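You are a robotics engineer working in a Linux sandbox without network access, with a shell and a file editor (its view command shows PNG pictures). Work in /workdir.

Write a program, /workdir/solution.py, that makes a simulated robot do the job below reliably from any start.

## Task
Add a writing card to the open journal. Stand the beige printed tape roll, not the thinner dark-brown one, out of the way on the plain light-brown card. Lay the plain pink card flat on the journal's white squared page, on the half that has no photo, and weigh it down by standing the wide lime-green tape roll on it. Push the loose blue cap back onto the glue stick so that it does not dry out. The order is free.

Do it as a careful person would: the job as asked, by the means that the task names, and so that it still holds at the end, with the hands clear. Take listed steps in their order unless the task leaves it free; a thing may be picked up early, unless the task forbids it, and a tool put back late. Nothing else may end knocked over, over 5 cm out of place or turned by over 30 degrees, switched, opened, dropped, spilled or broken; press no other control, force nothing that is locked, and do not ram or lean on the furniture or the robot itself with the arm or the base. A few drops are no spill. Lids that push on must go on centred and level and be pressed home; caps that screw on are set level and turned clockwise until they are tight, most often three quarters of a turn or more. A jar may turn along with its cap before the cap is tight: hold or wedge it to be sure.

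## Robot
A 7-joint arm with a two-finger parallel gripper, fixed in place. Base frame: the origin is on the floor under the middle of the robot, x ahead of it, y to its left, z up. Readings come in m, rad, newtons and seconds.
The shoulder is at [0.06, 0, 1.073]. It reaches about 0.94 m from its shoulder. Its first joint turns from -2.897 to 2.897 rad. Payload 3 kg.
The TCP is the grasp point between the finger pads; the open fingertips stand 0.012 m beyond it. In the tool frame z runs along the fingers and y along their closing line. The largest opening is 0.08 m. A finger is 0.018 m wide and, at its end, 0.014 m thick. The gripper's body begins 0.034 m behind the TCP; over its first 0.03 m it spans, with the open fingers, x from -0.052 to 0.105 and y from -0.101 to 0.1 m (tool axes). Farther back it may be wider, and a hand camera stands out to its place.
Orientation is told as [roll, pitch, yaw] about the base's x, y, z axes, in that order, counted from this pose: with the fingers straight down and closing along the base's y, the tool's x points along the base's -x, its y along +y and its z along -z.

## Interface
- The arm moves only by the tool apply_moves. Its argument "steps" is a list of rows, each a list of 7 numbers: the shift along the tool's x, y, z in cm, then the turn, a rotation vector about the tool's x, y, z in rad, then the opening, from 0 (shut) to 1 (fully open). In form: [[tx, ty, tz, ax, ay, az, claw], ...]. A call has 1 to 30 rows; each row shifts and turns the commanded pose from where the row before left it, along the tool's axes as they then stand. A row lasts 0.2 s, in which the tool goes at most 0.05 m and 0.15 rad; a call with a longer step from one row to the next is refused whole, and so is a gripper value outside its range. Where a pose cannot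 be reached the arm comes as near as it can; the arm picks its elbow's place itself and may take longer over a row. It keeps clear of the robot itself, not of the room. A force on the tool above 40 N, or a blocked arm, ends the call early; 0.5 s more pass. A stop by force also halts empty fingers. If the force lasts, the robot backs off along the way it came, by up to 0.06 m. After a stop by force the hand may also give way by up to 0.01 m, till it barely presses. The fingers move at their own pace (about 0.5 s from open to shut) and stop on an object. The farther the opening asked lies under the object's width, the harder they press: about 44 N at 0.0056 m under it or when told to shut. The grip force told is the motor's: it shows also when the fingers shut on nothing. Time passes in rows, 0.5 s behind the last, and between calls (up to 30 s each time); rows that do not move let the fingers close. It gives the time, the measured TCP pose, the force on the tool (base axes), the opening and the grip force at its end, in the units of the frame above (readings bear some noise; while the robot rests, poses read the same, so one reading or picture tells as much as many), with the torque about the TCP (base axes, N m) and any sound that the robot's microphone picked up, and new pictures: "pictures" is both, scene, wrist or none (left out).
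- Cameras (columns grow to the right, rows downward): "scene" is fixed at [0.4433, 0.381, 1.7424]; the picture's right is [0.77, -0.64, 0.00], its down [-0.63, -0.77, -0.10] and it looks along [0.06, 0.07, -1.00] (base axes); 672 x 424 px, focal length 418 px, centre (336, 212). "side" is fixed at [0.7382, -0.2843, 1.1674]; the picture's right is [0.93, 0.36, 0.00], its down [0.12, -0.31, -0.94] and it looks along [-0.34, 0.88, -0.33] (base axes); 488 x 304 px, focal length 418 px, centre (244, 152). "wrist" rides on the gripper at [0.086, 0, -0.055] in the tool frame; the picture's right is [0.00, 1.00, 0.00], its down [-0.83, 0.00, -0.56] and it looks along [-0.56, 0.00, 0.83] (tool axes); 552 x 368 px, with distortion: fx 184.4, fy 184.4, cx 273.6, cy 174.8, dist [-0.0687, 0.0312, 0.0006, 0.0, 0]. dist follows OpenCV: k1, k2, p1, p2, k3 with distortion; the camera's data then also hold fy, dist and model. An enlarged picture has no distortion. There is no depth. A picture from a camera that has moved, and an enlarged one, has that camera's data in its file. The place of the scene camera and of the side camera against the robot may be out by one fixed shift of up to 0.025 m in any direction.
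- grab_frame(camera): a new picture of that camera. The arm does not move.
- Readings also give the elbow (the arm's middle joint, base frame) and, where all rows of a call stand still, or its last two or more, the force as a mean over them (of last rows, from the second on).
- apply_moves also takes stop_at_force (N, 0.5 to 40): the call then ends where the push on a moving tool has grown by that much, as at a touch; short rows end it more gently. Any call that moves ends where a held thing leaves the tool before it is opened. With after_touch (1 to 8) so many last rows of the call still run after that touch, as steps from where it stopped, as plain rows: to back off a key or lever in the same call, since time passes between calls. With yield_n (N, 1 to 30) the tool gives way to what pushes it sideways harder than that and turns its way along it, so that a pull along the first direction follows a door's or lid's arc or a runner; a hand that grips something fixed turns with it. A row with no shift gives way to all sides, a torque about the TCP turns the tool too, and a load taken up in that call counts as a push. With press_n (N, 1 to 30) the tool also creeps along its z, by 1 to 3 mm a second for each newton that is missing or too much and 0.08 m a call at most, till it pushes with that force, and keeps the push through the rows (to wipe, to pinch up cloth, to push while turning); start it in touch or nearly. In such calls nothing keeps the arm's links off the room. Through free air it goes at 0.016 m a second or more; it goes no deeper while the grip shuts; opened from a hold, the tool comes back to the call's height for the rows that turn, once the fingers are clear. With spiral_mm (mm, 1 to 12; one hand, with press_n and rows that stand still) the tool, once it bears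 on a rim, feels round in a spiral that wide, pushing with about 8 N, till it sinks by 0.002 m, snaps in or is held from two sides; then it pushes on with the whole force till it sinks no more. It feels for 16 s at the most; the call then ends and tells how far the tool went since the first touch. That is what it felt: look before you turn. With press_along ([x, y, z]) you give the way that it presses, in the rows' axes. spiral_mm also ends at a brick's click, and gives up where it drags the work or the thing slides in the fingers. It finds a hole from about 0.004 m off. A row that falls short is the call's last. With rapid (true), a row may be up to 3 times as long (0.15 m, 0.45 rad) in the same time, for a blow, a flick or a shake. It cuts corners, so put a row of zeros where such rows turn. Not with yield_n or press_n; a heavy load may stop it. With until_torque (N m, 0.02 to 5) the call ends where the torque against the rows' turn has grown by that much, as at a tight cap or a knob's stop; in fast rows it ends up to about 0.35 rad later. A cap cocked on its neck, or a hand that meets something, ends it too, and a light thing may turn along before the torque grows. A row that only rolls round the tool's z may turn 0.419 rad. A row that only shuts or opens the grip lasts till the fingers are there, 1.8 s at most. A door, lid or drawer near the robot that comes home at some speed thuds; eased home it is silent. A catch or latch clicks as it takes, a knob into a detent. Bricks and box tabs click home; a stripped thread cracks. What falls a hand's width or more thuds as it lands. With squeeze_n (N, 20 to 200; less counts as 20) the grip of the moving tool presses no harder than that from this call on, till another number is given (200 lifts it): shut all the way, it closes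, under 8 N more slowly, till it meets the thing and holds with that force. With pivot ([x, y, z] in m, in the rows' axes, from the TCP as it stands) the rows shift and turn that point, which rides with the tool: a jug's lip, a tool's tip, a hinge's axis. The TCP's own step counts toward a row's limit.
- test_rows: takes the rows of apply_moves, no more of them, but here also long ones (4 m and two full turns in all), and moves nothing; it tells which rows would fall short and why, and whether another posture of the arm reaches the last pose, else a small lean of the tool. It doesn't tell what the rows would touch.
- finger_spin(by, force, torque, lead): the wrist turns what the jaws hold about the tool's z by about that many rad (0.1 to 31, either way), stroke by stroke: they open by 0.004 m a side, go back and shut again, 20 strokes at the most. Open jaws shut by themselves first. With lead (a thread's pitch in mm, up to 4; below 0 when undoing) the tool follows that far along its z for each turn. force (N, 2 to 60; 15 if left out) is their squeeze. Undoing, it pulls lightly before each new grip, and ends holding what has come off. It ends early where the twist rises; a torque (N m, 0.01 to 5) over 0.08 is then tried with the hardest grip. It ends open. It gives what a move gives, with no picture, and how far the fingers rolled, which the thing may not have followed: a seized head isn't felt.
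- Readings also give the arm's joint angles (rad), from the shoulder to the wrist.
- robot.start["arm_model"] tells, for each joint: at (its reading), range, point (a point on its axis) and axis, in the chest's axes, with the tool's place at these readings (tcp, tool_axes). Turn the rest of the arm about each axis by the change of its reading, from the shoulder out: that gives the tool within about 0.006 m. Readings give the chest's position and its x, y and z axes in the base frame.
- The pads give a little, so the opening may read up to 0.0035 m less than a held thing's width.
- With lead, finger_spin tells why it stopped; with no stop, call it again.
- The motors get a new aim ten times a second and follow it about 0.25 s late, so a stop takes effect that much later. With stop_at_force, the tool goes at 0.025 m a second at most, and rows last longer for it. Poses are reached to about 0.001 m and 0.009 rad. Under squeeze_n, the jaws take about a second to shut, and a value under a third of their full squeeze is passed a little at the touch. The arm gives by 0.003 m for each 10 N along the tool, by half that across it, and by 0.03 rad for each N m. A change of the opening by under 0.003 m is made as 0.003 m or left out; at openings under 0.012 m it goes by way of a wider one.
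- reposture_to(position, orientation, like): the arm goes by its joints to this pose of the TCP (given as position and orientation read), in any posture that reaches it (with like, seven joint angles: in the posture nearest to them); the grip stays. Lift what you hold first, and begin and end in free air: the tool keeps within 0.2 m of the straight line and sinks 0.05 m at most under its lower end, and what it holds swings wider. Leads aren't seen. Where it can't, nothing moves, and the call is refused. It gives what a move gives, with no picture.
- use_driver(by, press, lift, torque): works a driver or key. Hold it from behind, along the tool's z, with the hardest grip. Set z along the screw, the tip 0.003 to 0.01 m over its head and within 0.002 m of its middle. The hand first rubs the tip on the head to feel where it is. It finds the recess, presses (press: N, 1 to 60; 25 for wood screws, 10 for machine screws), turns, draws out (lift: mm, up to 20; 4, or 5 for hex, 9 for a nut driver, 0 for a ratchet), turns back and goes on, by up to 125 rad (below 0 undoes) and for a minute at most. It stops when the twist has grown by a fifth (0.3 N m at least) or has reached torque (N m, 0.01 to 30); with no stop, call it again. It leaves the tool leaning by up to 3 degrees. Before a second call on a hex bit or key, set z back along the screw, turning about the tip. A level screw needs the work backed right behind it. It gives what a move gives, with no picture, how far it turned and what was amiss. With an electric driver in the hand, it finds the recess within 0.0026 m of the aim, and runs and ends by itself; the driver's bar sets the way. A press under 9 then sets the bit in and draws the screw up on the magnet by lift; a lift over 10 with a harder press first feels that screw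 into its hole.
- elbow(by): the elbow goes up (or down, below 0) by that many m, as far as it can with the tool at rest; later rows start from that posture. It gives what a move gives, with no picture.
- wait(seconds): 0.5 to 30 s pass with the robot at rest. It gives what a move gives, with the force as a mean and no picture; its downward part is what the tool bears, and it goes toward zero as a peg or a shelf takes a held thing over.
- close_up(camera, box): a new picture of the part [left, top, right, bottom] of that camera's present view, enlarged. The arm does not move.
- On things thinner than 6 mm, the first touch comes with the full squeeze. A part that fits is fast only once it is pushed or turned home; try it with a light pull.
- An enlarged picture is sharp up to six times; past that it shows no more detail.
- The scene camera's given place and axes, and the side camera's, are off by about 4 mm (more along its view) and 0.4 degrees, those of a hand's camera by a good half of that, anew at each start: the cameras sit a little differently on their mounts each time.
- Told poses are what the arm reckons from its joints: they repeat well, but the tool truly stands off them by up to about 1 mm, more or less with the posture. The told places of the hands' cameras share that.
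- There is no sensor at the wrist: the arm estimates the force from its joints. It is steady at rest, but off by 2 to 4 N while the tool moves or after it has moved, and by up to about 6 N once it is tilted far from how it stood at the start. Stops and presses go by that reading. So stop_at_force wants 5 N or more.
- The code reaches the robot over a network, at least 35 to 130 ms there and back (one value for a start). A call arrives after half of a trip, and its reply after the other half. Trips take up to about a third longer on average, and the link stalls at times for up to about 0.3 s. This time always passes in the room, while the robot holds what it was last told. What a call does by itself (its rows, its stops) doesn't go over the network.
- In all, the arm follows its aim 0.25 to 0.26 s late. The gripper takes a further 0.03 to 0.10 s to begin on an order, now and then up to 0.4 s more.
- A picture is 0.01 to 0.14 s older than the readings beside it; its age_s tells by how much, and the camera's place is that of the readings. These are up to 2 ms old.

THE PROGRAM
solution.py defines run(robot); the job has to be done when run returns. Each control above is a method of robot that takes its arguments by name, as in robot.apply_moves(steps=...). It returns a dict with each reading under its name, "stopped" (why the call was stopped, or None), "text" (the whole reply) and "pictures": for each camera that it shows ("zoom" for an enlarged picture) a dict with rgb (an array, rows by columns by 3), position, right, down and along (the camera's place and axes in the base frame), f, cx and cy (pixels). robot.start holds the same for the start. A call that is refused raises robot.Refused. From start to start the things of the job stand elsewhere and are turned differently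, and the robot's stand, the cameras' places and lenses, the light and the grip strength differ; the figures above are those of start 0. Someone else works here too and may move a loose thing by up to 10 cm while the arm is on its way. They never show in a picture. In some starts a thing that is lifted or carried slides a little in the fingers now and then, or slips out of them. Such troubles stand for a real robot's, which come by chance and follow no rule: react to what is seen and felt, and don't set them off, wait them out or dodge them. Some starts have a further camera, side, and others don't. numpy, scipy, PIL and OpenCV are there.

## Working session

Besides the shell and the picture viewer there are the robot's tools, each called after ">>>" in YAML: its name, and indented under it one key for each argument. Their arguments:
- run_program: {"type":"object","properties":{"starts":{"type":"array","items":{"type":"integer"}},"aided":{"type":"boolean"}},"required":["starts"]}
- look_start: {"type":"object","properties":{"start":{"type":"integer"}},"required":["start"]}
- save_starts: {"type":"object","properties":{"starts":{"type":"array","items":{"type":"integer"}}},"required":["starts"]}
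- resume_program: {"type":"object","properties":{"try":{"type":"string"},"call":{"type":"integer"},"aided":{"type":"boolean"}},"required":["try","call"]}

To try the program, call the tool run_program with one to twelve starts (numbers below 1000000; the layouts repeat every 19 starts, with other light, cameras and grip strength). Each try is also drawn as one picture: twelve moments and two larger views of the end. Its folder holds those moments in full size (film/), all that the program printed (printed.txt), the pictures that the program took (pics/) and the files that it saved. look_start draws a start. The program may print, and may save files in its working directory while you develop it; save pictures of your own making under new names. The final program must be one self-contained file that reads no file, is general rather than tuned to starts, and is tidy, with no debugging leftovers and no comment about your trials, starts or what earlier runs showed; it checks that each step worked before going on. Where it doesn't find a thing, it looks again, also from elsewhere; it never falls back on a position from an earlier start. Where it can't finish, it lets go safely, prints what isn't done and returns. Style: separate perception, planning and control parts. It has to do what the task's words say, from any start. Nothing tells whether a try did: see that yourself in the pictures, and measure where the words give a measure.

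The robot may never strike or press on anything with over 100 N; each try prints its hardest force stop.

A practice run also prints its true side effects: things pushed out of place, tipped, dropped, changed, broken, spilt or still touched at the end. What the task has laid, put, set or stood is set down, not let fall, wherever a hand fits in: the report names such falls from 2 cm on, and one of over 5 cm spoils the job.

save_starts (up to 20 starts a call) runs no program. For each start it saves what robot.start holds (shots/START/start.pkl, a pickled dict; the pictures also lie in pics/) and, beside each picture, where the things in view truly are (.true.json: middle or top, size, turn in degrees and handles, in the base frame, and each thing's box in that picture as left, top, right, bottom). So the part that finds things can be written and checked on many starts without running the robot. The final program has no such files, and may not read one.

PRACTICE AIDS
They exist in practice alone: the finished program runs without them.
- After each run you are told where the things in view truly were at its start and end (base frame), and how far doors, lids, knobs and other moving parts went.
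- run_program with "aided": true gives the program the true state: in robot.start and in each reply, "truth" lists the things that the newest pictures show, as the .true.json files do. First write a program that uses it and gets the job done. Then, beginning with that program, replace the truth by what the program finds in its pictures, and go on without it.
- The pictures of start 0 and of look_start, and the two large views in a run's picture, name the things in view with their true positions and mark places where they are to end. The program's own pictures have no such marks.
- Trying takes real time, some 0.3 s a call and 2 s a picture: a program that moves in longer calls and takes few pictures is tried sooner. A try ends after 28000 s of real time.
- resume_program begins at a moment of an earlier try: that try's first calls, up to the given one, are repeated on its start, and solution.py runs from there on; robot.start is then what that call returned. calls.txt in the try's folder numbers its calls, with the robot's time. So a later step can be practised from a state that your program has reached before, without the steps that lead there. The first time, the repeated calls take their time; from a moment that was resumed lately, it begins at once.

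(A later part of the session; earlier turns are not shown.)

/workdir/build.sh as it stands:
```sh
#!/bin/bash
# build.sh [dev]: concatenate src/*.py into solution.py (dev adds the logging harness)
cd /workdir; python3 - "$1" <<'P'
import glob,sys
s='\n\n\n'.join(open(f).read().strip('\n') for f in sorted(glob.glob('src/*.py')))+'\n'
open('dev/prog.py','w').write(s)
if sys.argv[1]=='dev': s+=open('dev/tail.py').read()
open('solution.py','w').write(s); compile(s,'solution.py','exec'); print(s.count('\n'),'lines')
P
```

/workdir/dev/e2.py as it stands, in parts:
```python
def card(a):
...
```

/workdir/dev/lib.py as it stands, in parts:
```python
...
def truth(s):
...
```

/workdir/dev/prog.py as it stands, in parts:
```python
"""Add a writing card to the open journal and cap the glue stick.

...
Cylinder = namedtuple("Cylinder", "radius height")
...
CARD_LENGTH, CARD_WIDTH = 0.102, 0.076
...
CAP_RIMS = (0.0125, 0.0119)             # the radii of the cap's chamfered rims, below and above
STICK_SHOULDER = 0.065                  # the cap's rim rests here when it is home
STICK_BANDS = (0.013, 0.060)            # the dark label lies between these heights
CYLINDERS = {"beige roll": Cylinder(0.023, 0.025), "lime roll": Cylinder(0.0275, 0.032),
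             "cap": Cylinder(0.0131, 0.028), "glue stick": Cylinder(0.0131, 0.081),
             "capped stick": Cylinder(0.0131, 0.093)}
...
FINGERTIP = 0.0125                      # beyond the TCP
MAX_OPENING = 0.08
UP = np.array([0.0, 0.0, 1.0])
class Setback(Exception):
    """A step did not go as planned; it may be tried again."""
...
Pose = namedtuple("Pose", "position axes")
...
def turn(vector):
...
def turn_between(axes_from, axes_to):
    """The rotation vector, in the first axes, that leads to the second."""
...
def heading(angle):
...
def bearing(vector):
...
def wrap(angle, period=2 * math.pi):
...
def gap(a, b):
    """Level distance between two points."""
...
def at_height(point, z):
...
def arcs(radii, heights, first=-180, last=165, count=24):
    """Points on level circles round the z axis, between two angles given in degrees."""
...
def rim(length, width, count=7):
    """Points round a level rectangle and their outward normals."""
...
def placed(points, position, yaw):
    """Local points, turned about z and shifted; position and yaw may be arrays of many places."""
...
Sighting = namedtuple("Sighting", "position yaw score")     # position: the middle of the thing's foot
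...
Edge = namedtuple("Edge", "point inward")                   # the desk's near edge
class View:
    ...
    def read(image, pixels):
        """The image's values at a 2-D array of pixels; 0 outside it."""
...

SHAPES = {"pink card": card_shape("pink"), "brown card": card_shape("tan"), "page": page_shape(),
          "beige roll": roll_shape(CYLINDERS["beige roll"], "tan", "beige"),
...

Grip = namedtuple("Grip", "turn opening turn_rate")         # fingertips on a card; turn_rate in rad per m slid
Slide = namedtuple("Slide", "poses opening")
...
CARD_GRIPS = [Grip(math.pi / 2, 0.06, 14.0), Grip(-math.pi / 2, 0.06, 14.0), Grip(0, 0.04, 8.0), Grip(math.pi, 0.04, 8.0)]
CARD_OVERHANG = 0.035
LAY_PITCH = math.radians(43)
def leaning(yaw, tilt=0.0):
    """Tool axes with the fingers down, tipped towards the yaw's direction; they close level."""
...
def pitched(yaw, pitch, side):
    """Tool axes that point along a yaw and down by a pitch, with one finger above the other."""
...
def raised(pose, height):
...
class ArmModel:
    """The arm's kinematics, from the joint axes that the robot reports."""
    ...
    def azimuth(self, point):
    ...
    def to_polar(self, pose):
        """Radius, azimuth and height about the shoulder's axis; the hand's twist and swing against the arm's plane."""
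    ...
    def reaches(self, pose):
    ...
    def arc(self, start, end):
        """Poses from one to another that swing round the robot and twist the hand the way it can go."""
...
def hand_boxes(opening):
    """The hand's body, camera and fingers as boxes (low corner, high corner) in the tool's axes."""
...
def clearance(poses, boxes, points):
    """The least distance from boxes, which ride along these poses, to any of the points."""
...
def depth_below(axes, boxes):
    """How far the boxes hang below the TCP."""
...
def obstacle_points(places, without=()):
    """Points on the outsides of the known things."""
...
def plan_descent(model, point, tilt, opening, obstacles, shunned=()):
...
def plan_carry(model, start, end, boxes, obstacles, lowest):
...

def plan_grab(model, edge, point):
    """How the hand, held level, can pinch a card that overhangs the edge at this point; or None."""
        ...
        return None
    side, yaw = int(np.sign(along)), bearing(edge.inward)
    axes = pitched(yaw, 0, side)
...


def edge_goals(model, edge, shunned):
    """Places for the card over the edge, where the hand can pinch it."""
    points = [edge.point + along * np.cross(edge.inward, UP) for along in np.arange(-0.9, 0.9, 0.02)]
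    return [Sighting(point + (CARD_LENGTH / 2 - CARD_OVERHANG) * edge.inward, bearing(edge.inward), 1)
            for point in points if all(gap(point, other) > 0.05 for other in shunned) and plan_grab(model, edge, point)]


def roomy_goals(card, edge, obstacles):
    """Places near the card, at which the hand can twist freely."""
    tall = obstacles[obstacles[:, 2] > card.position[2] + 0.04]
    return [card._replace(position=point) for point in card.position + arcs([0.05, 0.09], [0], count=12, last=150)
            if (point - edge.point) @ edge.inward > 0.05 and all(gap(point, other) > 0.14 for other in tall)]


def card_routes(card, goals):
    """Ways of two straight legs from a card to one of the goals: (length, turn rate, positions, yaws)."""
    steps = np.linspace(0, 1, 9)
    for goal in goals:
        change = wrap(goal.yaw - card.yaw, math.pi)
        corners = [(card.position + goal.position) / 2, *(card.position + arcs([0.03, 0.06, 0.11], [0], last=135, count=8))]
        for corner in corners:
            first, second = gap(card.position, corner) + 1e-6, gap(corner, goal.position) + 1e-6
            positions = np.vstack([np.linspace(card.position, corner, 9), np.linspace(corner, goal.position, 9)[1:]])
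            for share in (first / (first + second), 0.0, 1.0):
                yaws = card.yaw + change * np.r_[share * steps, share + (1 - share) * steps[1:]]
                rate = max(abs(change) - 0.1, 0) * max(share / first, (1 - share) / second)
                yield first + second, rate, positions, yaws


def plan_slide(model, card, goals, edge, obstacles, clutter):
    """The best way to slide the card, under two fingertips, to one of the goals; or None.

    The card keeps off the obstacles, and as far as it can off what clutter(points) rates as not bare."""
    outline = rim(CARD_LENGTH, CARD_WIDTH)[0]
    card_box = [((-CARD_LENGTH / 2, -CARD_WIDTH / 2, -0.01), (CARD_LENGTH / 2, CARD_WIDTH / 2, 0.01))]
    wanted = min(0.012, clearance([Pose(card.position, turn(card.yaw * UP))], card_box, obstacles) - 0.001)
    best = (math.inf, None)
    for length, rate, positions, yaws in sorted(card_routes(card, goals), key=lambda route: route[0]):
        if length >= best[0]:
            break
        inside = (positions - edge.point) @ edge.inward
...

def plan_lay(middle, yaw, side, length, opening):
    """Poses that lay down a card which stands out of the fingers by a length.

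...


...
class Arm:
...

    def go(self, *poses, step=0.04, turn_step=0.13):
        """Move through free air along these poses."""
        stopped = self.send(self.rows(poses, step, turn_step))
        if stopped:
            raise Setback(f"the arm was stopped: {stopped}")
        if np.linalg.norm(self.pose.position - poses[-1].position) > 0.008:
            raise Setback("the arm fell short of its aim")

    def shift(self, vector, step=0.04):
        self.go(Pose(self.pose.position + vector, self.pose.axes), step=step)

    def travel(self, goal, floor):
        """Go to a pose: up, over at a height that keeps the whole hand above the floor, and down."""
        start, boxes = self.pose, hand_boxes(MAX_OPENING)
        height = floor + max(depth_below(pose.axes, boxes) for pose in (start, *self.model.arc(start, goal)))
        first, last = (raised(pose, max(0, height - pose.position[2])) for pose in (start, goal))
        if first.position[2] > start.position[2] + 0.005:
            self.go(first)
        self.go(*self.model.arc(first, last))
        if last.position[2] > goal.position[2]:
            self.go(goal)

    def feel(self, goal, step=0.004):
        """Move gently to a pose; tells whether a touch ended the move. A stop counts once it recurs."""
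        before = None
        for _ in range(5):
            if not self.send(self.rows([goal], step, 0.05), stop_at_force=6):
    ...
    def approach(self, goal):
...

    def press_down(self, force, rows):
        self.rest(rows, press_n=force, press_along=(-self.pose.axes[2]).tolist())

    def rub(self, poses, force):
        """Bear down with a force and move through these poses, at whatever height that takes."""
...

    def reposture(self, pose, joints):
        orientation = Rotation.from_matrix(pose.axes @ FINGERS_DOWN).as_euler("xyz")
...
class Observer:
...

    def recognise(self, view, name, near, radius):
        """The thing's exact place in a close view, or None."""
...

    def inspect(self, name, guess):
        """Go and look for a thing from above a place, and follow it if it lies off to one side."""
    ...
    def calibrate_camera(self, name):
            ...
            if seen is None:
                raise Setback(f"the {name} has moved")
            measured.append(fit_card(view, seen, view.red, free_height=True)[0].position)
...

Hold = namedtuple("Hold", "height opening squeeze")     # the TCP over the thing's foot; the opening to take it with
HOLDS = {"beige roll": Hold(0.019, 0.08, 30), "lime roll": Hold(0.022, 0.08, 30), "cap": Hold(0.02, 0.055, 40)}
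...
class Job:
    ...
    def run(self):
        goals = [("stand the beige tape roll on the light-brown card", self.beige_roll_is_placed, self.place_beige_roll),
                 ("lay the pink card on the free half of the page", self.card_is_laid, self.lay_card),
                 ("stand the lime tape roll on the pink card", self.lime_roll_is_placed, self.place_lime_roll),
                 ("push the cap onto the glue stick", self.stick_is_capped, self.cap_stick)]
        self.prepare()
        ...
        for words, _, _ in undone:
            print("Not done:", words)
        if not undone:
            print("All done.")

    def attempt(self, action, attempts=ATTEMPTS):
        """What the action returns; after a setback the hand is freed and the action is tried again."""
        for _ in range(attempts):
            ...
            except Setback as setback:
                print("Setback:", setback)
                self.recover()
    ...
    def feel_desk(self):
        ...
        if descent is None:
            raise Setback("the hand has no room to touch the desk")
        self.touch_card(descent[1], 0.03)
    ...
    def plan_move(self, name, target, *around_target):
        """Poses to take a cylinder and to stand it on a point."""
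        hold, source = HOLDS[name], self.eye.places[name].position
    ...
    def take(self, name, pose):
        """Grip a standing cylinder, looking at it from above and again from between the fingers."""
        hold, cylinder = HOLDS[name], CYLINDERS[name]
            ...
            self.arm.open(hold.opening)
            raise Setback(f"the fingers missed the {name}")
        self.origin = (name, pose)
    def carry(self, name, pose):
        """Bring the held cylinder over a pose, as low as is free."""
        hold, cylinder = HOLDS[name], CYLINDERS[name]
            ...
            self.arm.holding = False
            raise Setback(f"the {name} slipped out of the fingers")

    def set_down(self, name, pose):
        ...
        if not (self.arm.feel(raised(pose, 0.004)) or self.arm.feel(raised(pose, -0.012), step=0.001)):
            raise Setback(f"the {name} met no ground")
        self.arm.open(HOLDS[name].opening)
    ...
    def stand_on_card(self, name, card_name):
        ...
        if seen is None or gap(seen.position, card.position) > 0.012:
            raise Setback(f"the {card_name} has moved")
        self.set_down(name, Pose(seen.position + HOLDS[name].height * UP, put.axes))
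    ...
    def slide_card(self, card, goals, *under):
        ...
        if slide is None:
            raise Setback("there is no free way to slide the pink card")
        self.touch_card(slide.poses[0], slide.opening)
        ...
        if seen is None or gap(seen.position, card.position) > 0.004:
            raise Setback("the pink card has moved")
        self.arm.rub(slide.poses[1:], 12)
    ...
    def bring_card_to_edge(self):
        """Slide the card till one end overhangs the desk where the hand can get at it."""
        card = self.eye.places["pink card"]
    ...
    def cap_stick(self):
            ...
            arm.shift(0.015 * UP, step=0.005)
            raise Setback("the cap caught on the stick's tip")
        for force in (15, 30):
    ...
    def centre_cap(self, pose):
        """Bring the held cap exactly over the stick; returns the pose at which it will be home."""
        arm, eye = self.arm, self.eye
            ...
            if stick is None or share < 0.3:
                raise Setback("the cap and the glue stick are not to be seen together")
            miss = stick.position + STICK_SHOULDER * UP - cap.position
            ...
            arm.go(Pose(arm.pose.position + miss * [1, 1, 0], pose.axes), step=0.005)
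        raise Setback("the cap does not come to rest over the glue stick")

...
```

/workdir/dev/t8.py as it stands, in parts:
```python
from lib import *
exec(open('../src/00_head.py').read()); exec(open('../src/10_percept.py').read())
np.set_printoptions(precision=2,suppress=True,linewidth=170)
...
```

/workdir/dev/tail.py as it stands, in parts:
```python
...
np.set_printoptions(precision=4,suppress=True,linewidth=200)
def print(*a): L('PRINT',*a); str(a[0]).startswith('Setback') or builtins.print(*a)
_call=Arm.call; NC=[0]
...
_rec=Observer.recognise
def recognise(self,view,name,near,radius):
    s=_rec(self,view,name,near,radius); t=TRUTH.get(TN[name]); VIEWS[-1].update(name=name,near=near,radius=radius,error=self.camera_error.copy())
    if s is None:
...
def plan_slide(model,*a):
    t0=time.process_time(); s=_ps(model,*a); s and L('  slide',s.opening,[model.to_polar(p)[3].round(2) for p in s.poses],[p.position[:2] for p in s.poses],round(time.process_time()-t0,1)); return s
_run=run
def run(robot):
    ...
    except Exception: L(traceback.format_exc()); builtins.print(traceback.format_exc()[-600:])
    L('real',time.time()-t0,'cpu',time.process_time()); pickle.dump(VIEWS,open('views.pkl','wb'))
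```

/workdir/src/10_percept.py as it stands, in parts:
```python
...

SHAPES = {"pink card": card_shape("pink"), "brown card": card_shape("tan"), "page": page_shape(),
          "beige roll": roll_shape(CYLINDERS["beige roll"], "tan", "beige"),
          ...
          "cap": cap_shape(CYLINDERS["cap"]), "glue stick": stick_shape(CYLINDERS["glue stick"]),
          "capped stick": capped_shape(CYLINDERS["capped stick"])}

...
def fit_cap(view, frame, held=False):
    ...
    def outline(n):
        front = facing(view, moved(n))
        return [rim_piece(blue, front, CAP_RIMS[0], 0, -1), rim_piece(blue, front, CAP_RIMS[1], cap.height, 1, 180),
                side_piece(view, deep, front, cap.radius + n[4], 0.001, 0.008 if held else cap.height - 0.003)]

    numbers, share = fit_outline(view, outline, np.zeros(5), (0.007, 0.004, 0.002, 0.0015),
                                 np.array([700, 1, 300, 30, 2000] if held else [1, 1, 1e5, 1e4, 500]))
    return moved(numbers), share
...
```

```bash
cd /workdir; python3 - <<'EOF'
p='src/20_plan.py'; s=open(p).read()
old=s[s.index('Grip = namedtuple'):s.index('CARD_OVERHANG')]
new='''Grip = namedtuple("Grip", "turn tilt opening turn_rate")    # fingertips on a card; turn_rate in rad per m slid
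Stroke = namedtuple("Stroke", "start end grip")             # the card's places, as x, y, z, yaw
Grab = namedtuple("Grab", "side joints")                    # side 1: the tool's y points up; -1: down

TWISTS = np.arange(-1.75, 3.2, 0.25)    # of the hand against the arm's plane: what the last joint allows
CARD_GRIPS = [Grip(quarters * math.pi / 2, tilt, *((0.06, 12.0) if quarters % 2 else (0.04, 6.0)))
              for quarters in range(4) for tilt in (-0.17, 0.17)]
STROKE_LENGTH = 0.07                    # at most
STROKE_LAG = 0.0035                     # the fingertips slip this far before the card follows them
'''
s=s.replace(old,new)
old=s[s.index('def edge_goals'):s.index('def plan_lay')]
new='''def edge_goals(model, edge, shunned):
    """Places for the card over the edge, well within the stretches where the hand can pinch it."""
    points = [edge.point + along * np.cross(edge.inward, UP) for along in np.arange(-0.9, 0.9, 0.02)]
    good = [all(gap(point, other) > 0.04 for other in shunned) and plan_grab(model, edge, point) for point in points]
    return [Sighting(points[i] + (CARD_LENGTH / 2 - CARD_OVERHANG) * edge.inward, bearing(edge.inward), 1)
            for i in range(1, len(points) - 1) if all(good[i - 1:i + 2])]


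def roomy_goals(card, edge, obstacles):
    """Places a little way from the card, at which the hand can twist freely."""
    tall = obstacles[obstacles[:, 2] > card.position[2] + 0.04]
    return [card._replace(position=point) for point in card.position + arcs([0.06, 0.12], [0], count=12, last=150)
            if (point - edge.point) @ edge.inward > 0.05 and all(gap(point, other) > 0.14 for other in tall)]


def card_routes(card, goals):
    """Ways of one or two straight legs from a card to one of the goals, as arrays of places (x, y, z, yaw)."""
    start = np.r_[card.position, card.yaw]
    for goal in goals:
        change = wrap(goal.yaw - card.yaw, math.pi)
        end = np.r_[goal.position, card.yaw + change]
        yield np.array([start, end])
        for corner in (*(card.position + arcs([0.035, 0.07, 0.14], [0], last=135, count=8)),
                       *(goal.position + arcs([0.07], [0], last=135, count=8))):
            first, second = gap(card.position, corner), gap(corner, goal.position)
            for share in (first / (first + second), 0.0, 1.0):
                yield np.array([start, np.r_[corner, card.yaw + share * change], end])


def route_length(route):
    return np.linalg.norm(np.diff(route[:, :2], axis=0), axis=1).sum()


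def subdivide(route, step):
    legs = [np.linspace(a, b, max(math.ceil(gap(a, b) / step - 1e-6), 1) + 1)[1:] for a, b in zip(route, route[1:])]
    return np.vstack([route[0], *legs])


def turn_rate(start, end):
    return max(abs(end[3] - start[3]) - 0.05, 0) / max(gap(start, end) - 2 * STROKE_LAG, 1e-3)


def fingers_on(place, grip):
    return Pose(place[:3] + FINGERTIP * UP, leaning(place[3] + grip.turn, grip.tilt))


def plan_stroke(model, start, end, obstacles):
    """The cost and the best way to slide the card straight between two places, under two fingertips."""
    places, options = np.linspace(start, end, 4), []
    azimuths = np.array([model.azimuth(place[:3]) for place in places])
    for grip in CARD_GRIPS:
        twists = np.unwrap(wrap(places[:, 3] + grip.turn - azimuths - TWISTS.mean())) + TWISTS.mean()
        if turn_rate(start, end) <= grip.turn_rate and TWISTS[0] < twists.min() and twists.max() < TWISTS[-1]:
            room = clearance([fingers_on(place, grip) for place in places], hand_boxes(grip.opening)[:2], obstacles)
            if room > 0.006:
                cost = 5 * max(0, 0.03 - room) + 0.002 * np.abs(twists).max() + 0.01 * grip.tilt + 0.1 / grip.turn_rate
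                options.append((cost, Stroke(start, end, grip)))
    return next(((cost, stroke) for cost, stroke in sorted(options, key=lambda option: option[0])
                 if all(model.reaches(fingers_on(place, stroke.grip)) for place in (start, end))), (math.inf, None))


def plan_slide(model, card, goals, edge, obstacles, clutter):
    """The best strokes that slide the card to one of the goals; or None.

    The card keeps off the obstacles, and as far as it can off what clutter(points) rates as not bare."""
    outline = rim(CARD_LENGTH, CARD_WIDTH)[0]
    card_box = [((-CARD_LENGTH / 2, -CARD_WIDTH / 2, -0.01), (CARD_LENGTH / 2, CARD_WIDTH / 2, 0.01))]
    wanted = min(0.012, clearance([Pose(card.position, turn(card.yaw * UP))], card_box, obstacles) - 0.001)
    best = (math.inf, None)
    for route in sorted(card_routes(card, goals), key=route_length):
        if route_length(route) >= best[0]:
            break
        inside, rate = (route[:, :3] - edge.point) @ edge.inward, max(map(turn_rate, route, route[1:]))
        if rate > max(grip.turn_rate for grip in CARD_GRIPS) or np.any(inside[1:-1] < 0.035):
            continue
        places = subdivide(route, 0.015)
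        room = clearance([Pose(*frame) for frame in zip(places[:, :3], turn(places[:, 3:] * UP))], card_box, obstacles)
        cost = route_length(route) * (1 + 6 * clutter(placed(outline, places[:, :3], places[:, 3])).mean()) \\
            + 0.003 * rate + 30 * max(0, wanted - room)
        strokes, places = [], subdivide(route, STROKE_LENGTH)
        for start, end in zip(places, places[1:]):
            if cost < best[0]:
                effort, stroke = plan_stroke(model, start, end, obstacles)
                cost += effort
                strokes.append(stroke)
        if cost < best[0]:
            best = (cost, strokes)
    return best[1]


'''
s=s.replace(old,new); open(p,'w').write(s)
EOF
./build.sh; cd dev; cat > t12.py <<'EOF'
from lib import *
from prog import *
np.set_printoptions(precision=2,suppress=True,linewidth=190)
for s in map(int,sys.argv[1:]) if sys.argv[1:] else range(19):
    t=truth(s); m=ArmModel(start(s)); p,a=t['edge']; edge=Edge(heading(a)*(p@heading(a))+0.75*UP,heading(a)); t0=time.time()
    S=lambda k,dy=0:Sighting(at_height(t[k][0],0.75),t[k][1]+dy,1)
    pl={'brown card':S('kraft',math.pi/2),'page':S('page',math.pi/2),'beige roll':S('kraft'),'lime roll':S('lime'),'cap':S('cap'),'glue stick':S('stick')}
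    g=edge_goals(m,edge,[]); e=np.cross(edge.inward,UP); es=np.array([x.position@e for x in g]); t1=time.time()
    sl=plan_slide(m,S('pink',math.pi/2),g,edge,obstacle_points(pl),lambda P:np.zeros(1)) or print('roomy') or plan_slide(m,S('pink',math.pi/2),roomy_goals(S('pink',math.pi/2),edge,obstacle_points(pl)),edge,obstacle_points(pl),lambda P:np.zeros(1)); t2=time.time()
    f=lambda q:'(%.2f %.2f %d)'%(*((q[:3]-edge.point)@np.array([e,edge.inward]).T),math.degrees(wrap(q[3]-a,math.pi)))
    print(s,(es<0).sum(),es[es>0][[0,-1]],f(sl[0].start),*['%s g%d%+.0f'%(f(k.end),round(k.grip.turn/1.57),np.sign(k.grip.tilt)) for k in sl],'%.1f %.1f'%(t1-t0,t2-t1))
EOF
python3 t12.py
```

```text
1454 lines
0 0 [0.42 0.64] (0.41 0.07 25) (0.42 0.02 0) g1-1 0.1 0.0
1 0 [0.42 0.64] (0.36 0.08 -77) (0.41 0.05 -38) g1-1 (0.46 0.02 0) g3-1 0.1 0.1
2 0 [0.36 0.58] (0.47 0.06 -41) (0.52 0.02 0) g1-1 0.1 0.1
3 0 [0.4  0.64] (0.10 0.13 4) (0.16 0.10 4) g1-1 (0.22 0.08 3) g1-1 (0.28 0.06 1) g1-1 (0.34 0.04 0) g1-1 (0.40 0.02 0) g1-1 0.1 0.8
4 0 [0.42 0.64] (0.44 0.16 -26) (0.44 0.09 -13) g1-1 (0.44 0.02 0) g1-1 0.1 0.3
5 0 [0.42 0.64] (0.38 0.14 48) (0.40 0.08 24) g3-1 (0.42 0.02 0) g3-1 0.1 0.1
6 0 [0.36 0.6 ] (0.31 0.12 86) (0.31 0.05 41) g1-1 (0.36 0.02 0) g1-1 0.1 0.1
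7 0 [0.36 0.58] (0.55 0.14 51) (0.51 0.11 36) g2-1 (0.48 0.09 22) g2+1 (0.48 0.02 0) g3+1 0.1 0.7
8 0 [0.36 0.58] (0.49 0.15 -17) (0.49 0.08 -8) g1-1 (0.50 0.02 0) g1-1 0.1 0.3
9 0 [0.4  0.64] (0.01 0.10 -49) (0.07 0.09 -40) g3-1 (0.14 0.07 -32) g3-1 (0.20 0.06 -24) g3-1 (0.27 0.05 -16) g1-1 (0.33 0.03 -8) g1-1 (0.40 0.02 0) g1+1 0.1 0.8
10 0 [0.42 0.64] (0.41 0.10 -33) (0.42 0.06 -16) g3-1 (0.42 0.02 0) g3-1 0.1 0.1
11 0 [0.42 0.66] (0.35 0.13 -7) (0.39 0.07 -4) g3-1 (0.42 0.02 0) g3-1 0.1 0.2
12 0 [0.42 0.64] (0.35 0.17 0) (0.37 0.12 0) g1-1 (0.40 0.07 0) g1-1 (0.42 0.02 0) g1-1 0.1 0.4
13 0 [0.36 0.58] (0.34 0.06 -31) (0.31 0.07 -23) g2-1 (0.36 0.02 0) g2-1 0.1 0.3
14 0 [0.36 0.58] (0.28 0.11 -8) (0.33 0.06 -3) g1-1 (0.36 0.02 0) g1-1 0.1 0.2
15 0 [0.42 0.66] (0.34 0.07 -56) (0.38 0.04 -27) g3-1 (0.42 0.02 0) g1-1 0.1 0.1
16 0 [0.42 0.66] (0.36 0.08 7) (0.38 0.06 4) g1-1 (0.42 0.02 0) g1-1 0.1 0.1
17 0 [0.36 0.6 ] (0.46 0.06 -89) (0.40 0.09 -45) g1-1 (0.40 0.02 0) g3-1 0.1 0.2
18 0 [0.42 0.64] (0.41 0.20 -21) (0.41 0.13 -12) g1-1 (0.41 0.07 -6) g1-1 (0.42 0.02 0) g1-1 0.1 0.5
```

```bash
cd /workdir; python3 - <<'EOF'
def sub(p,old,new):
    s=open(p).read(); assert s.count(old)==1,(p,old[:60],s.count(old)); open(p,'w').write(s.replace(old,new))
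def between(p,a,b,new):
    s=open(p).read(); i=s.index(a); j=s.index(b,i) if b else len(s); open(p,'w').write(s[:i]+new+s[j:])
P='src/10_percept.py'
between(P,"        return [rim_piece(blue, front, CAP_RIMS[0]","    numbers, share = fit_outline(view, outline, np.zeros(5)",
'''        rims = [rim_piece(blue, front, CAP_RIMS[0], 0, -1), rim_piece(blue, front, CAP_RIMS[1], cap.height, 1, 180)]
        return rims if held else [*rims, side_piece(view, deep, front, cap.radius + n[4], 0.001, cap.height - 0.003)]

''')
sub(P,"[700, 1, 300, 30, 2000]","[700, 1, 300, 30, 500]")
C='src/30_control.py'
between(C,"    def go(self","    def shift(",'''    def go(self, *poses, step=0.04, turn_step=0.13):
        """Move through free air along these poses; what the first go leaves of the way, a second makes up."""
        for route, slack in ((poses, 0.003), (poses[-1:], 0.008)):
            stopped = self.send(self.rows(route, step, turn_step))
            if stopped:
                raise Setback(f"the arm was stopped: {stopped}")
            if np.linalg.norm(self.pose.position - poses[-1].position) < slack:
                return
        raise Setback("the arm fell short of its aim")

''')
between(C,"    def travel(","    def feel(",'''    def travel(self, goal, floor):
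        """Go to a pose: up, over at a height that keeps the whole hand above the floor, and down."""
        start, boxes = self.pose, hand_boxes(MAX_OPENING)
        if gap(start.position, goal.position) > 0.012 or np.linalg.norm(turn_between(start.axes, goal.axes)) > 0.12:
            height = floor + max(depth_below(pose.axes, boxes) for pose in (start, *self.model.arc(start, goal)))
        else:
            height = max(start.position[2], goal.position[2])
        first, last = (raised(pose, max(0, height - pose.position[2])) for pose in (start, goal))
        if first.position[2] > start.position[2] + 0.005:
            self.go(first)
        self.go(*self.model.arc(first, last))
        if last.position[2] > goal.position[2]:
            self.go(goal)

''')
between(C,"    def rub(","    def reposture(",'''    def rub(self, goal, depth=0.003):
        """From a light touch, bear down and move to a pose at the same height; then lift off.

        The load comes on only while the fingers move, since a start under load jolts them."""
        start = self.pose
        shift, spin = (goal.position - start.position) * [1, 1, 0], turn_between(start.axes, goal.axes)
        count = int(np.clip(max(np.linalg.norm(shift) / 0.003, 2 + np.linalg.norm(spin) / 0.045), 4, 28))
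        poses = [Pose(start.position + shift * i / count - min(i / 3, 1) * depth * UP,
                      start.axes @ turn(spin * max(i - 2, 0) / (count - 2))) for i in range(1, count + 1)]
        self.send(self.rows([*poses, poses[-1], raised(poses[-1], 0.015)], 0.02, 0.1))

''')
O='src/40_observer.py'
between(O,"    def recognise(","    def inspect(",'''    def recognise(self, view, name, near, radius, expected=None):
        """The thing's exact place in a close view, or None. Where it is expected, its outline alone will do."""
        fits = []
        if expected:
            yaw = shape_yaws(view, SHAPES[name], expected.position[None], [expected.yaw])[0]
            sighting, share = refine(view, name, expected._replace(yaw=yaw))
            if share > 0.7:
                return sighting
            fits.append((share if share > 0.5 else 0, sighting))
        ground = at_height(near, self.desk) if name == "page" else self.ground(near)
        fits += [refine(view, name, sighting)[::-1] for sighting in find_shape(view, SHAPES[name], ground, radius, self.on_desk)
                 if sighting.score > LOOKS[name].sure]
        share, sighting = max(fits, key=lambda fit: fit[0], default=(0, None))
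        return sighting if share > 0.3 else None

    def glance(self, name, near=None, radius=0.02, held=None):
        """Look for a thing near a place, by default its last one, without moving; None if it is not there."""
        expected = self.places[name] if near is None else None
        near = expected.position if expected else near
        view = self.wrist_view(near + LOOKS[name].height * UP, LOOKS[name].size + radius + 0.015, held)
        sighting = self.recognise(view, name, near, radius, expected)
        if sighting:
            self.places[name] = sighting
        return sighting

''')
EOF
cat > src/50_job.py <<'EOF'
# ---------------------------------------------------------------- the job

Goal = namedtuple("Goal", "words is_done do needs")
Hold = namedtuple("Hold", "height opening squeeze")     # the TCP over the thing's foot; the opening to take it with
HOLDS = {"beige roll": Hold(0.019, 0.08, 30), "lime roll": Hold(0.022, 0.08, 30), "cap": Hold(0.02, 0.055, 40)}
CARRY_HEIGHT = 0.03                     # of a carried thing over the desk, where nothing is in its way
ATTEMPTS = 5


class Job:
    def __init__(self, robot):
        self.arm = Arm(robot)
        self.eye = Observer(self.arm)
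        self.model = self.arm.model
        self.put_back = None            # sets down what is in the hand
        self.lime_home = None
        self.bad_grips = {name: [] for name in HOLDS}
        self.bad_grabs = []

    def run(self):
        beige = Goal("stand the beige tape roll on the light-brown card",
                     lambda: self.stands_on_card("beige roll", "brown card"),
                     lambda: self.stand_on_card("beige roll", "brown card"), None)
        card = Goal("lay the pink card on the free half of the page", self.card_is_laid, self.lay_card, None)
        lime = Goal("stand the lime tape roll on the pink card",
                    lambda: self.stands_on_card("lime roll", "pink card"),
                    lambda: self.stand_on_card("lime roll", "pink card"), card)
        cap = Goal("push the cap onto the glue stick", self.stick_is_capped, self.cap_stick, None)
        undone = goals = [beige, card, lime, cap]
        self.prepare()
        for _ in range(3):
            failed = []
            for goal in undone:
                if goal.needs in failed or not self.attempt(lambda: self.achieve(goal)):
                    failed.append(goal)
            undone = [goal for goal in goals if not self.attempt(goal.is_done, 2)]
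            if not undone:
                break
        self.attempt(self.stand_clear, 2)
        for goal in undone:
            print("Not done:", goal.words)
        if not undone:
            print("All done.")

    def attempt(self, action, attempts=ATTEMPTS):
        """What the action returns; after a setback the hand is freed and the action is tried again."""
        for _ in range(attempts):
            try:
                return action()
            except Setback as setback:
                print("Setback:", setback)
                self.recover()
        return None

    @staticmethod
    def achieve(goal):
        if not goal.is_done():
            goal.do()
            if not goal.is_done():
                raise Setback(f"the try to {goal.words} did not work out")
        return True

    def recover(self):
        """Set down what the hand holds, in its place or else right below, and lift the hand clear."""
        for step in (self.put_back, self.lower_load):
            if self.arm.holding:
                self.try_once(step)
        self.try_once(lambda: self.arm.open(max(self.arm.opening, min(self.arm.width + 0.01, MAX_OPENING), 0.04)))
        self.try_once(self.stand_clear)

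    @staticmethod
    def try_once(action):
        try:
            action()
        except Setback as setback:
            print("Setback:", setback)

    def lower_load(self):
        self.arm.feel(Pose(at_height(self.arm.pose.position, self.eye.desk + FINGERTIP), self.arm.pose.axes))

    def stand_clear(self):
        pose = self.arm.pose
        rise = self.eye.desk + HEADROOM + 0.03 + depth_below(pose.axes, hand_boxes(MAX_OPENING)) - pose.position[2]
        if rise > 0:
            self.arm.shift(rise * UP, step=0.02)

    def obstacles(self, *without):
        return obstacle_points(self.eye.places, without)

    def mind_stick(self, *places):
        """The glue stick is easily knocked over: before low work near it, see that it still stands where it did."""
        for name in ("glue stick", "capped stick"):
            stick = self.eye.places.get(name)
            if stick and any(gap(stick.position, place.position) < 0.3 for place in places):
                self.try_once(lambda: self.eye.locate(name))

    # -- getting ready

    def prepare(self):
        self.attempt(lambda: self.eye.calibrate_camera("pink card"))
        for name in ("brown card", "page", "beige roll", "lime roll", "cap", "glue stick"):
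            self.attempt(lambda: self.eye.locate(name), 1)
        self.attempt(self.feel_desk)

    def feel_desk(self):
        card = self.eye.locate("pink card")
        descent = plan_descent(self.model, card.position + FINGERTIP * UP, 0.0, 0.03, self.obstacles("pink card"))
        if descent is None:
            raise Setback("the hand has no room to touch the desk")
        self.arm.opening = 0.03
        self.eye.hover(raised(descent[1], 0.05))
        self.touch(descent[1], 0.012)
        self.eye.correct_height(self.arm.pose.position[2] - FINGERTIP)
        self.stand_clear()

    def touch(self, pose, doubt):
        """Bring the fingertips lightly down on a surface, whose height is known within a doubt."""
        self.arm.approach(raised(pose, doubt))
        if not self.arm.feel(raised(pose, -doubt), step=0.001):
            raise Setback("the fingers met no ground")

    # -- standing things

    def plan_move(self, name, target, *around_target):
        """Poses to take a cylinder and to stand it on a point."""
        hold, source = HOLDS[name], self.eye.places[name].position
        flat = ("page", "pink card", "brown card")
        return plan_transfer(self.model, source + hold.height * UP, target + hold.height * UP, hold.opening,
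                             self.obstacles(name, *flat), self.obstacles(name, *flat, *around_target),
                             self.bad_grips[name])

    def take(self, name, pose):
        """Grip a standing cylinder, looking at it from above and again from between the fingers."""
        hold, cylinder = HOLDS[name], CYLINDERS[name]
        self.arm.opening = hold.opening
        self.eye.hover(raised(pose, cylinder.height + 0.015))
        try:
            for _ in range(2):
                seen = self.eye.glance(name)
                if seen is None or gap(seen.position, pose.position) > 0.006:
                    raise Setback(f"the {name} has moved")
                pose = Pose(seen.position + hold.height * UP, pose.axes)
                self.arm.approach(pose)
            self.arm.shut(hold.squeeze)
            if abs(self.arm.width - 2 * cylinder.radius) > 0.004:
                self.arm.open(hold.opening)
                raise Setback(f"the fingers missed the {name}")
        except Setback:
            self.bad_grips[name].append(pose.axes)
            raise
        self.put_back = lambda: self.set_down(name, pose)

    def carry(self, name, pose):
        """Bring the held cylinder over a pose, as low as is free."""
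        hold, cylinder = HOLDS[name], CYLINDERS[name]
        reach = cylinder.radius + 0.01
        boxes = hand_boxes(2 * cylinder.radius) + [((-reach, -reach, -0.01), (reach, reach, hold.height))]
        lowest = max(self.eye.desk + CARRY_HEIGHT + hold.height, pose.position[2] + 0.02)
        poses = plan_carry(self.model, self.arm.pose, pose, boxes, self.obstacles(name), lowest)
        self.arm.go(poses[0], step=0.015)
        self.arm.go(*poses[1:])
        if self.arm.width < 2 * cylinder.radius - 0.008:
            self.arm.holding = False
            raise Setback(f"the {name} slipped out of the fingers")

    def set_down(self, name, pose):
        if gap(self.arm.pose.position, pose.position) > 0.015:
            self.carry(name, pose)
        self.arm.go(Pose(at_height(pose.position, self.arm.pose.position[2]), pose.axes))
        if not (self.arm.feel(raised(pose, 0.004)) or self.arm.feel(raised(pose, -0.012), step=0.001)):
            raise Setback(f"the {name} met no ground")
        self.arm.open(HOLDS[name].opening)
        self.eye.places[name] = Sighting(pose.position - HOLDS[name].height * UP, 0.0, 0.0)
        self.arm.shift(0.04 * UP, step=0.015)

    def stand_on_card(self, name, card_name):
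        card = self.eye.locate(card_name)
        self.mind_stick(card, self.eye.places[name])
        roll = self.eye.locate(name)
        if name == "lime roll" and self.lime_home is None:
            self.lime_home = roll.position
        take, put = self.plan_move(name, card.position)
        self.take(name, take)
        self.carry(name, put)
        seen = self.eye.glance(card_name, held=CYLINDERS[name])
        if seen is None or gap(seen.position, card.position) > 0.012:
            raise Setback(f"the {card_name} has moved")
        self.set_down(name, Pose(seen.position + HOLDS[name].height * UP, put.axes))

    def stands_on_card(self, name, card_name):
        roll = self.eye.locate(name)
        card = self.eye.places.get(card_name)
        if card is None or gap(card.position, roll.position) > 0.03:
            return False
        card = self.eye.glance(card_name) or self.eye.locate(card_name)
        offset = np.abs((roll.position - card.position) @ turn(card.yaw * UP))[:2]
        return bool(np.all(offset + CYLINDERS[name].radius < [CARD_LENGTH / 2, CARD_WIDTH / 2]))

    # -- the pink card

    def card_is_laid(self):
        card = self.eye.locate("pink card")
        page = self.eye.places.get("page")
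        if page and gap(card.position, page.position) < 0.05:
            page = self.eye.glance("page") or page
        return page is not None and lies_on(card, page, 0.01)

    def lay_card(self):
        page = self.eye.locate("page")
        beige, lime = (self.eye.places.get(name) for name in ("beige roll", "lime roll"))
        if beige and gap(beige.position, page.position) < 0.09:
            raise Setback("the beige roll is still on the page")
        if self.lime_home is not None and lime and gap(lime.position, page.position) < 0.09:
            self.eye.locate("lime roll")
            take, put = self.plan_move("lime roll", self.lime_home)
            self.take("lime roll", take)
            self.set_down("lime roll", put)
        if gap(self.eye.places["pink card"].position, page.position) > 0.05:
            self.put_card_down(*self.pinch_card(self.bring_card_to_edge()))
        goal = page._replace(position=self.eye.ground(page.position))
        self.slide_card([goal], lambda card: lies_on(card, page, 0.006) or gap(card.position, page.position) > 0.06, "page")

    def slide_card(self, goals, outcome, *under):
        """Slide the card towards one of the goals, stroke by stroke, till outcome(card) has something to return."""
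        edge = self.eye.edge
        card = self.eye.locate("pink card")
        for _ in range(15):
            result = outcome(card)
            if result:
                return result
            obstacles = self.obstacles("pink card", *under)
            clutter = (lambda points: np.zeros(1)) if under else self.eye.clutter_map()
            strokes = plan_slide(self.model, card, goals, edge, obstacles, clutter) \
                or plan_slide(self.model, card, roomy_goals(card, edge, obstacles), edge, obstacles, clutter)
            if strokes is None:
                raise Setback("there is no free way to slide the pink card")
            self.stroke_card(strokes[0])
            card = self.eye.glance("pink card") or self.eye.locate("pink card")
        raise Setback("the pink card does not follow the fingers")

    def stroke_card(self, stroke):
        first, last = stroke_poses(stroke)
        self.arm.opening = stroke.grip.opening
        self.eye.hover(raised(first, 0.035))
        seen = self.eye.glance("pink card")
        if seen and gap(seen.position, stroke.start) < 0.005:
            self.touch(first, 0.006)
            self.arm.rub(last)
            done = np.clip(gap(self.arm.pose.position, first.position) / gap(last.position, first.position), 0, 1)
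            place = stroke.start + done * (stroke.end - stroke.start)
            self.eye.places["pink card"] = Sighting(place[:3], place[3], 0.0)
        self.stand_clear()

    def bring_card_to_edge(self):
        """Slide the card till one end overhangs the desk where the hand can get at it."""
        card = self.eye.places["pink card"]
        nearest = min(edge_goals(self.model, self.eye.edge, self.bad_grabs), default=card,
                      key=lambda goal: gap(goal.position, card.position))
        self.mind_stick(card, nearest)
        self.eye.measure_edge(nearest.position)
        edge = self.eye.edge
        return self.slide_card(edge_goals(self.model, edge, self.bad_grabs),
                               lambda card: overhangs(card, edge) and plan_grab(self.model, edge, card.position, self.bad_grabs))

    def pinch_card(self, grab):
        """Take the overhanging card by its faces and lift it; returns the hand's side and the card's free length."""
        arm, edge = self.arm, self.eye.edge
        card = self.eye.places["pink card"]
        yaw = bearing(edge.inward) + wrap(card.yaw - bearing(edge.inward), math.pi)
        forward, axes = heading(yaw), pitched(yaw, 0, grab.side)
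        length = ((card.position - edge.point) @ edge.inward + 0.009 + FINGERTIP) + CARD_LENGTH / 2
        pinch = Pose(card.position + (CARD_LENGTH / 2 - length) * forward + 0.0005 * UP, axes)
        before = Pose(pinch.position - 0.05 * forward, axes)
        arm.opening = 0.04
        self.eye.hover(Pose(before.position + 0.22 * UP, leaning(self.model.azimuth(before.position))))
        try:
            arm.reposture(raised(before, 0.22), grab.joints)
            arm.go(raised(before, 0.07))
            seen = self.eye.glance("pink card")
            if seen and gap(seen.position, card.position) < 0.005:
                arm.go(before, step=0.02)
                arm.approach(pinch)
                arm.shut(40)
        except Setback:
            self.bad_grabs.append(card.position)
            arm.go(Pose(at_height(before.position, arm.pose.position[2]), arm.pose.axes), step=0.01)
            raise
        if not arm.holding:
            raise Setback("the pink card has moved")
        self.put_back = lambda: self.put_card_down(grab.side, length)
        arm.go(raised(pinch, 0.02), step=0.007)
        arm.go(Pose(pinch.position + 0.045 * UP + 0.02 * forward, pitched(yaw, 0.25, grab.side)),
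               Pose(pinch.position + 0.095 * UP + 0.03 * forward, pitched(yaw, LAY_PITCH, grab.side)), step=0.015)
        if self.eye.glance("pink card", card.position):
            arm.holding = False
            raise Setback("the fingers missed the pink card")
        return grab.side, length

    def put_card_down(self, side, length):
        arm, page = self.arm, self.eye.places["page"]
        boxes = hand_boxes(0) + [((-CARD_WIDTH / 2, 0, 0), (CARD_WIDTH / 2, 0, length))]
        for _ in range(3):
            middle = self.eye.ground(page.position)
            poses = plan_lay(middle + 0.0005 * UP, page.yaw, side, length, 0.03)
            route = plan_carry(self.model, arm.pose, poses[0], boxes, self.obstacles("pink card"),
                               poses[0].position[2] + CARRY_HEIGHT)
            arm.go(route[0], step=0.015)
            arm.go(*route[1:])
            page = self.eye.glance("page", radius=0.11) or page
            if gap(page.position, middle) < 0.008:
                break
        arm.feel(poses[0])
        arm.open(0.03)
        arm.go(*poses[1:], step=0.005, turn_step=0.06)
        self.eye.places["pink card"] = Sighting(middle, page.yaw, 0.0)
        arm.shift(0.04 * UP, step=0.015)

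    # -- the glue stick

    def stick_is_capped(self):
        stick = self.eye.places.get("capped stick")
        return bool(stick and self.eye.inspect("capped stick", stick.position))

    def cap_stick(self):
        arm, eye = self.arm, self.eye
        stick = eye.locate("glue stick")
        eye.locate("cap")
        eye.places.pop("capped stick", None)
        take, put = self.plan_move("cap", stick.position + STICK_SHOULDER * UP, "glue stick")
        self.take("cap", take)
        self.carry("cap", raised(put, 0.015))
        home = self.centre_cap(raised(put, 0.028))
        arm.feel(raised(home, -0.003), step=0.0015)
        if arm.pose.position[2] > home.position[2] + 0.005:
            arm.shift(0.015 * UP, step=0.005)
            raise Setback("the cap caught on the stick's tip")
        arm.press_home()
        arm.open(HOLDS["cap"].opening)
        eye.places["capped stick"] = eye.places.pop("glue stick")
        del eye.places["cap"]
        arm.shift(0.04 * UP, step=0.01)

    def centre_cap(self, pose):
        """Bring the held cap exactly over the stick; returns the pose at which it will be home."""
        arm, eye = self.arm, self.eye
        arm.go(pose, step=0.01)
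        level = turn(bearing(pose.axes[:, 1]) * UP - math.pi / 2 * UP)
        for _ in range(6):
            cap, share = fit_cap(eye.wrist_view(arm.pose.position - 0.008 * UP, 0.03),
                                 Pose(arm.pose.position - HOLDS["cap"].height * UP, level), held=True)
            stick = eye.glance("glue stick", held=Cylinder(0.008, 0.02))
            if stick is None or share < 0.3:
                raise Setback("the cap and the glue stick are not to be seen together")
            miss = stick.position + STICK_SHOULDER * UP - cap.position
            if math.hypot(*miss[:2]) < 0.0005:
                return Pose(arm.pose.position + miss, pose.axes)
            arm.go(Pose(arm.pose.position + miss * [1, 1, 0], pose.axes), step=0.005)
        raise Setback("the cap does not come to rest over the glue stick")


def run(robot):
    Job(robot).run()
EOF
python3 - <<'EOF'
def sub(p,old,new):
    s=open(p).read(); assert s.count(old)==1,(p,old[:60],s.count(old)); open(p,'w').write(s.replace(old,new))
def between(p,a,b,new):
    s=open(p).read(); i=s.index(a); j=s.index(b,i) if b else len(s); open(p,'w').write(s[:i]+new+s[j:])
P='src/20_plan.py'
between(P,"def plan_grab(","    side, yaw = int",'''def overhangs(card, edge):
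    """Whether one end of the card stands out squarely over the desk's edge, far enough to be pinched."""
    return abs(CARD_LENGTH / 2 - (card.position - edge.point) @ edge.inward - CARD_OVERHANG) < 0.005 \\
        and abs(wrap(card.yaw - bearing(edge.inward), math.pi)) < 0.12


def lies_on(card, page, slack):
    return gap(card.position, page.position) < slack and abs(wrap(card.yaw - page.yaw, math.pi)) < 15 * slack


def plan_grab(model, edge, near, shunned):
    """How the hand, held level, can pinch a card that overhangs the edge near this point; or None."""
    point = near - ((near - edge.point) @ edge.inward) * edge.inward
    along = (point - model.shoulder) @ np.cross(edge.inward, UP)
    if not 0.33 <= abs(along) <= 0.62 or any(gap(point, other) < 0.04 for other in shunned):
        return None
''')
sub(P,"good = [all(gap(point, other) > 0.04 for other in shunned) and plan_grab(model, edge, point) for point in points]","good = [plan_grab(model, edge, point, shunned) for point in points]")
sub(P,"def plan_stroke(",'''def stroke_poses(stroke):
    """The hand's first and last pose; they allow for the card's lagging behind the fingertips."""
    change = stroke.end - stroke.start
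    lead = np.r_[STROKE_LAG * heading(bearing(change)), 0]
    return fingers_on(stroke.start - lead, stroke.grip), \\
        fingers_on(stroke.end + [0, 0, 0, np.clip(change[3] / 3, -0.05, 0.05)], stroke.grip)


def plan_stroke(''')
C='src/30_control.py'
between(C,"    def press_down(","    def rub(",'''    def press_home(self):
        """Press what the hand holds straight down, ever harder, then take the load off."""
        down = -self.pose.axes[2]
        for force in (15, 30):
            self.rest(8, press_n=force, press_along=down.tolist())
        if not self.send([[*map(float, 0.04 * down), 0, 0, 0, 0]] * 3):
            self.rest(6, press_n=3, press_along=down.tolist())

''')
T='dev/tail.py'
sub(T,"def recognise(self,view,name,near,radius):\n    s=_rec(self,view,name,near,radius);","def recognise(self,view,name,near,radius,expected=None):\n    s=_rec(self,view,name,near,radius,expected);")
sub(T,"s and L('  slide',s.opening,[model.to_polar(p)[3].round(2) for p in s.poses],[p.position[:2] for p in s.poses],round(time.process_time()-t0,1)); return s","s and L('  slide',len(s),s[0].start,s[0].end,np.round(s[0].grip,2),round(time.process_time()-t0,1)); return s")
sub(T,"    L('real',time.time()","""    P=JOB[0].eye.places
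    try:
        R=turn(P['page'].yaw*UP); f=lambda a,b:((P[a].position-P[b].position)@R*1000)[:2].round(1)
        builtins.print('card',f('pink card','page'),round(math.degrees(wrap(P['pink card'].yaw-P['page'].yaw,math.pi))),'lime',f('lime roll','pink card'),'beige',f('beige roll','brown card'),'|',*SB)
    except KeyError: builtins.print(*SB)
    L('real',time.time()""")
sub(T,"def print(*a): L('PRINT',*a); str(a[0]).startswith('Setback') or builtins.print(*a)","""SB=[]; JOB=[]
def print(*a):
    L('PRINT',*a)
    if not str(a[0]).startswith('Setback'): builtins.print(*a)
    elif len(SB)<6: SB.append('#%d %s;'%(NC[0],str(a[1])[:45]))
_ji=Job.__init__
def ji(self,robot): JOB.append(self); _ji(self,robot)
Job.__init__=ji""")
EOF
./build.sh dev; python3 -c "import ast;ast.parse(open('solution.py').read())"; python3 -m pyflakes dev/prog.py 2>&1 | head
```

```text
1595 lines
python3.13: No module named pyflakes
```

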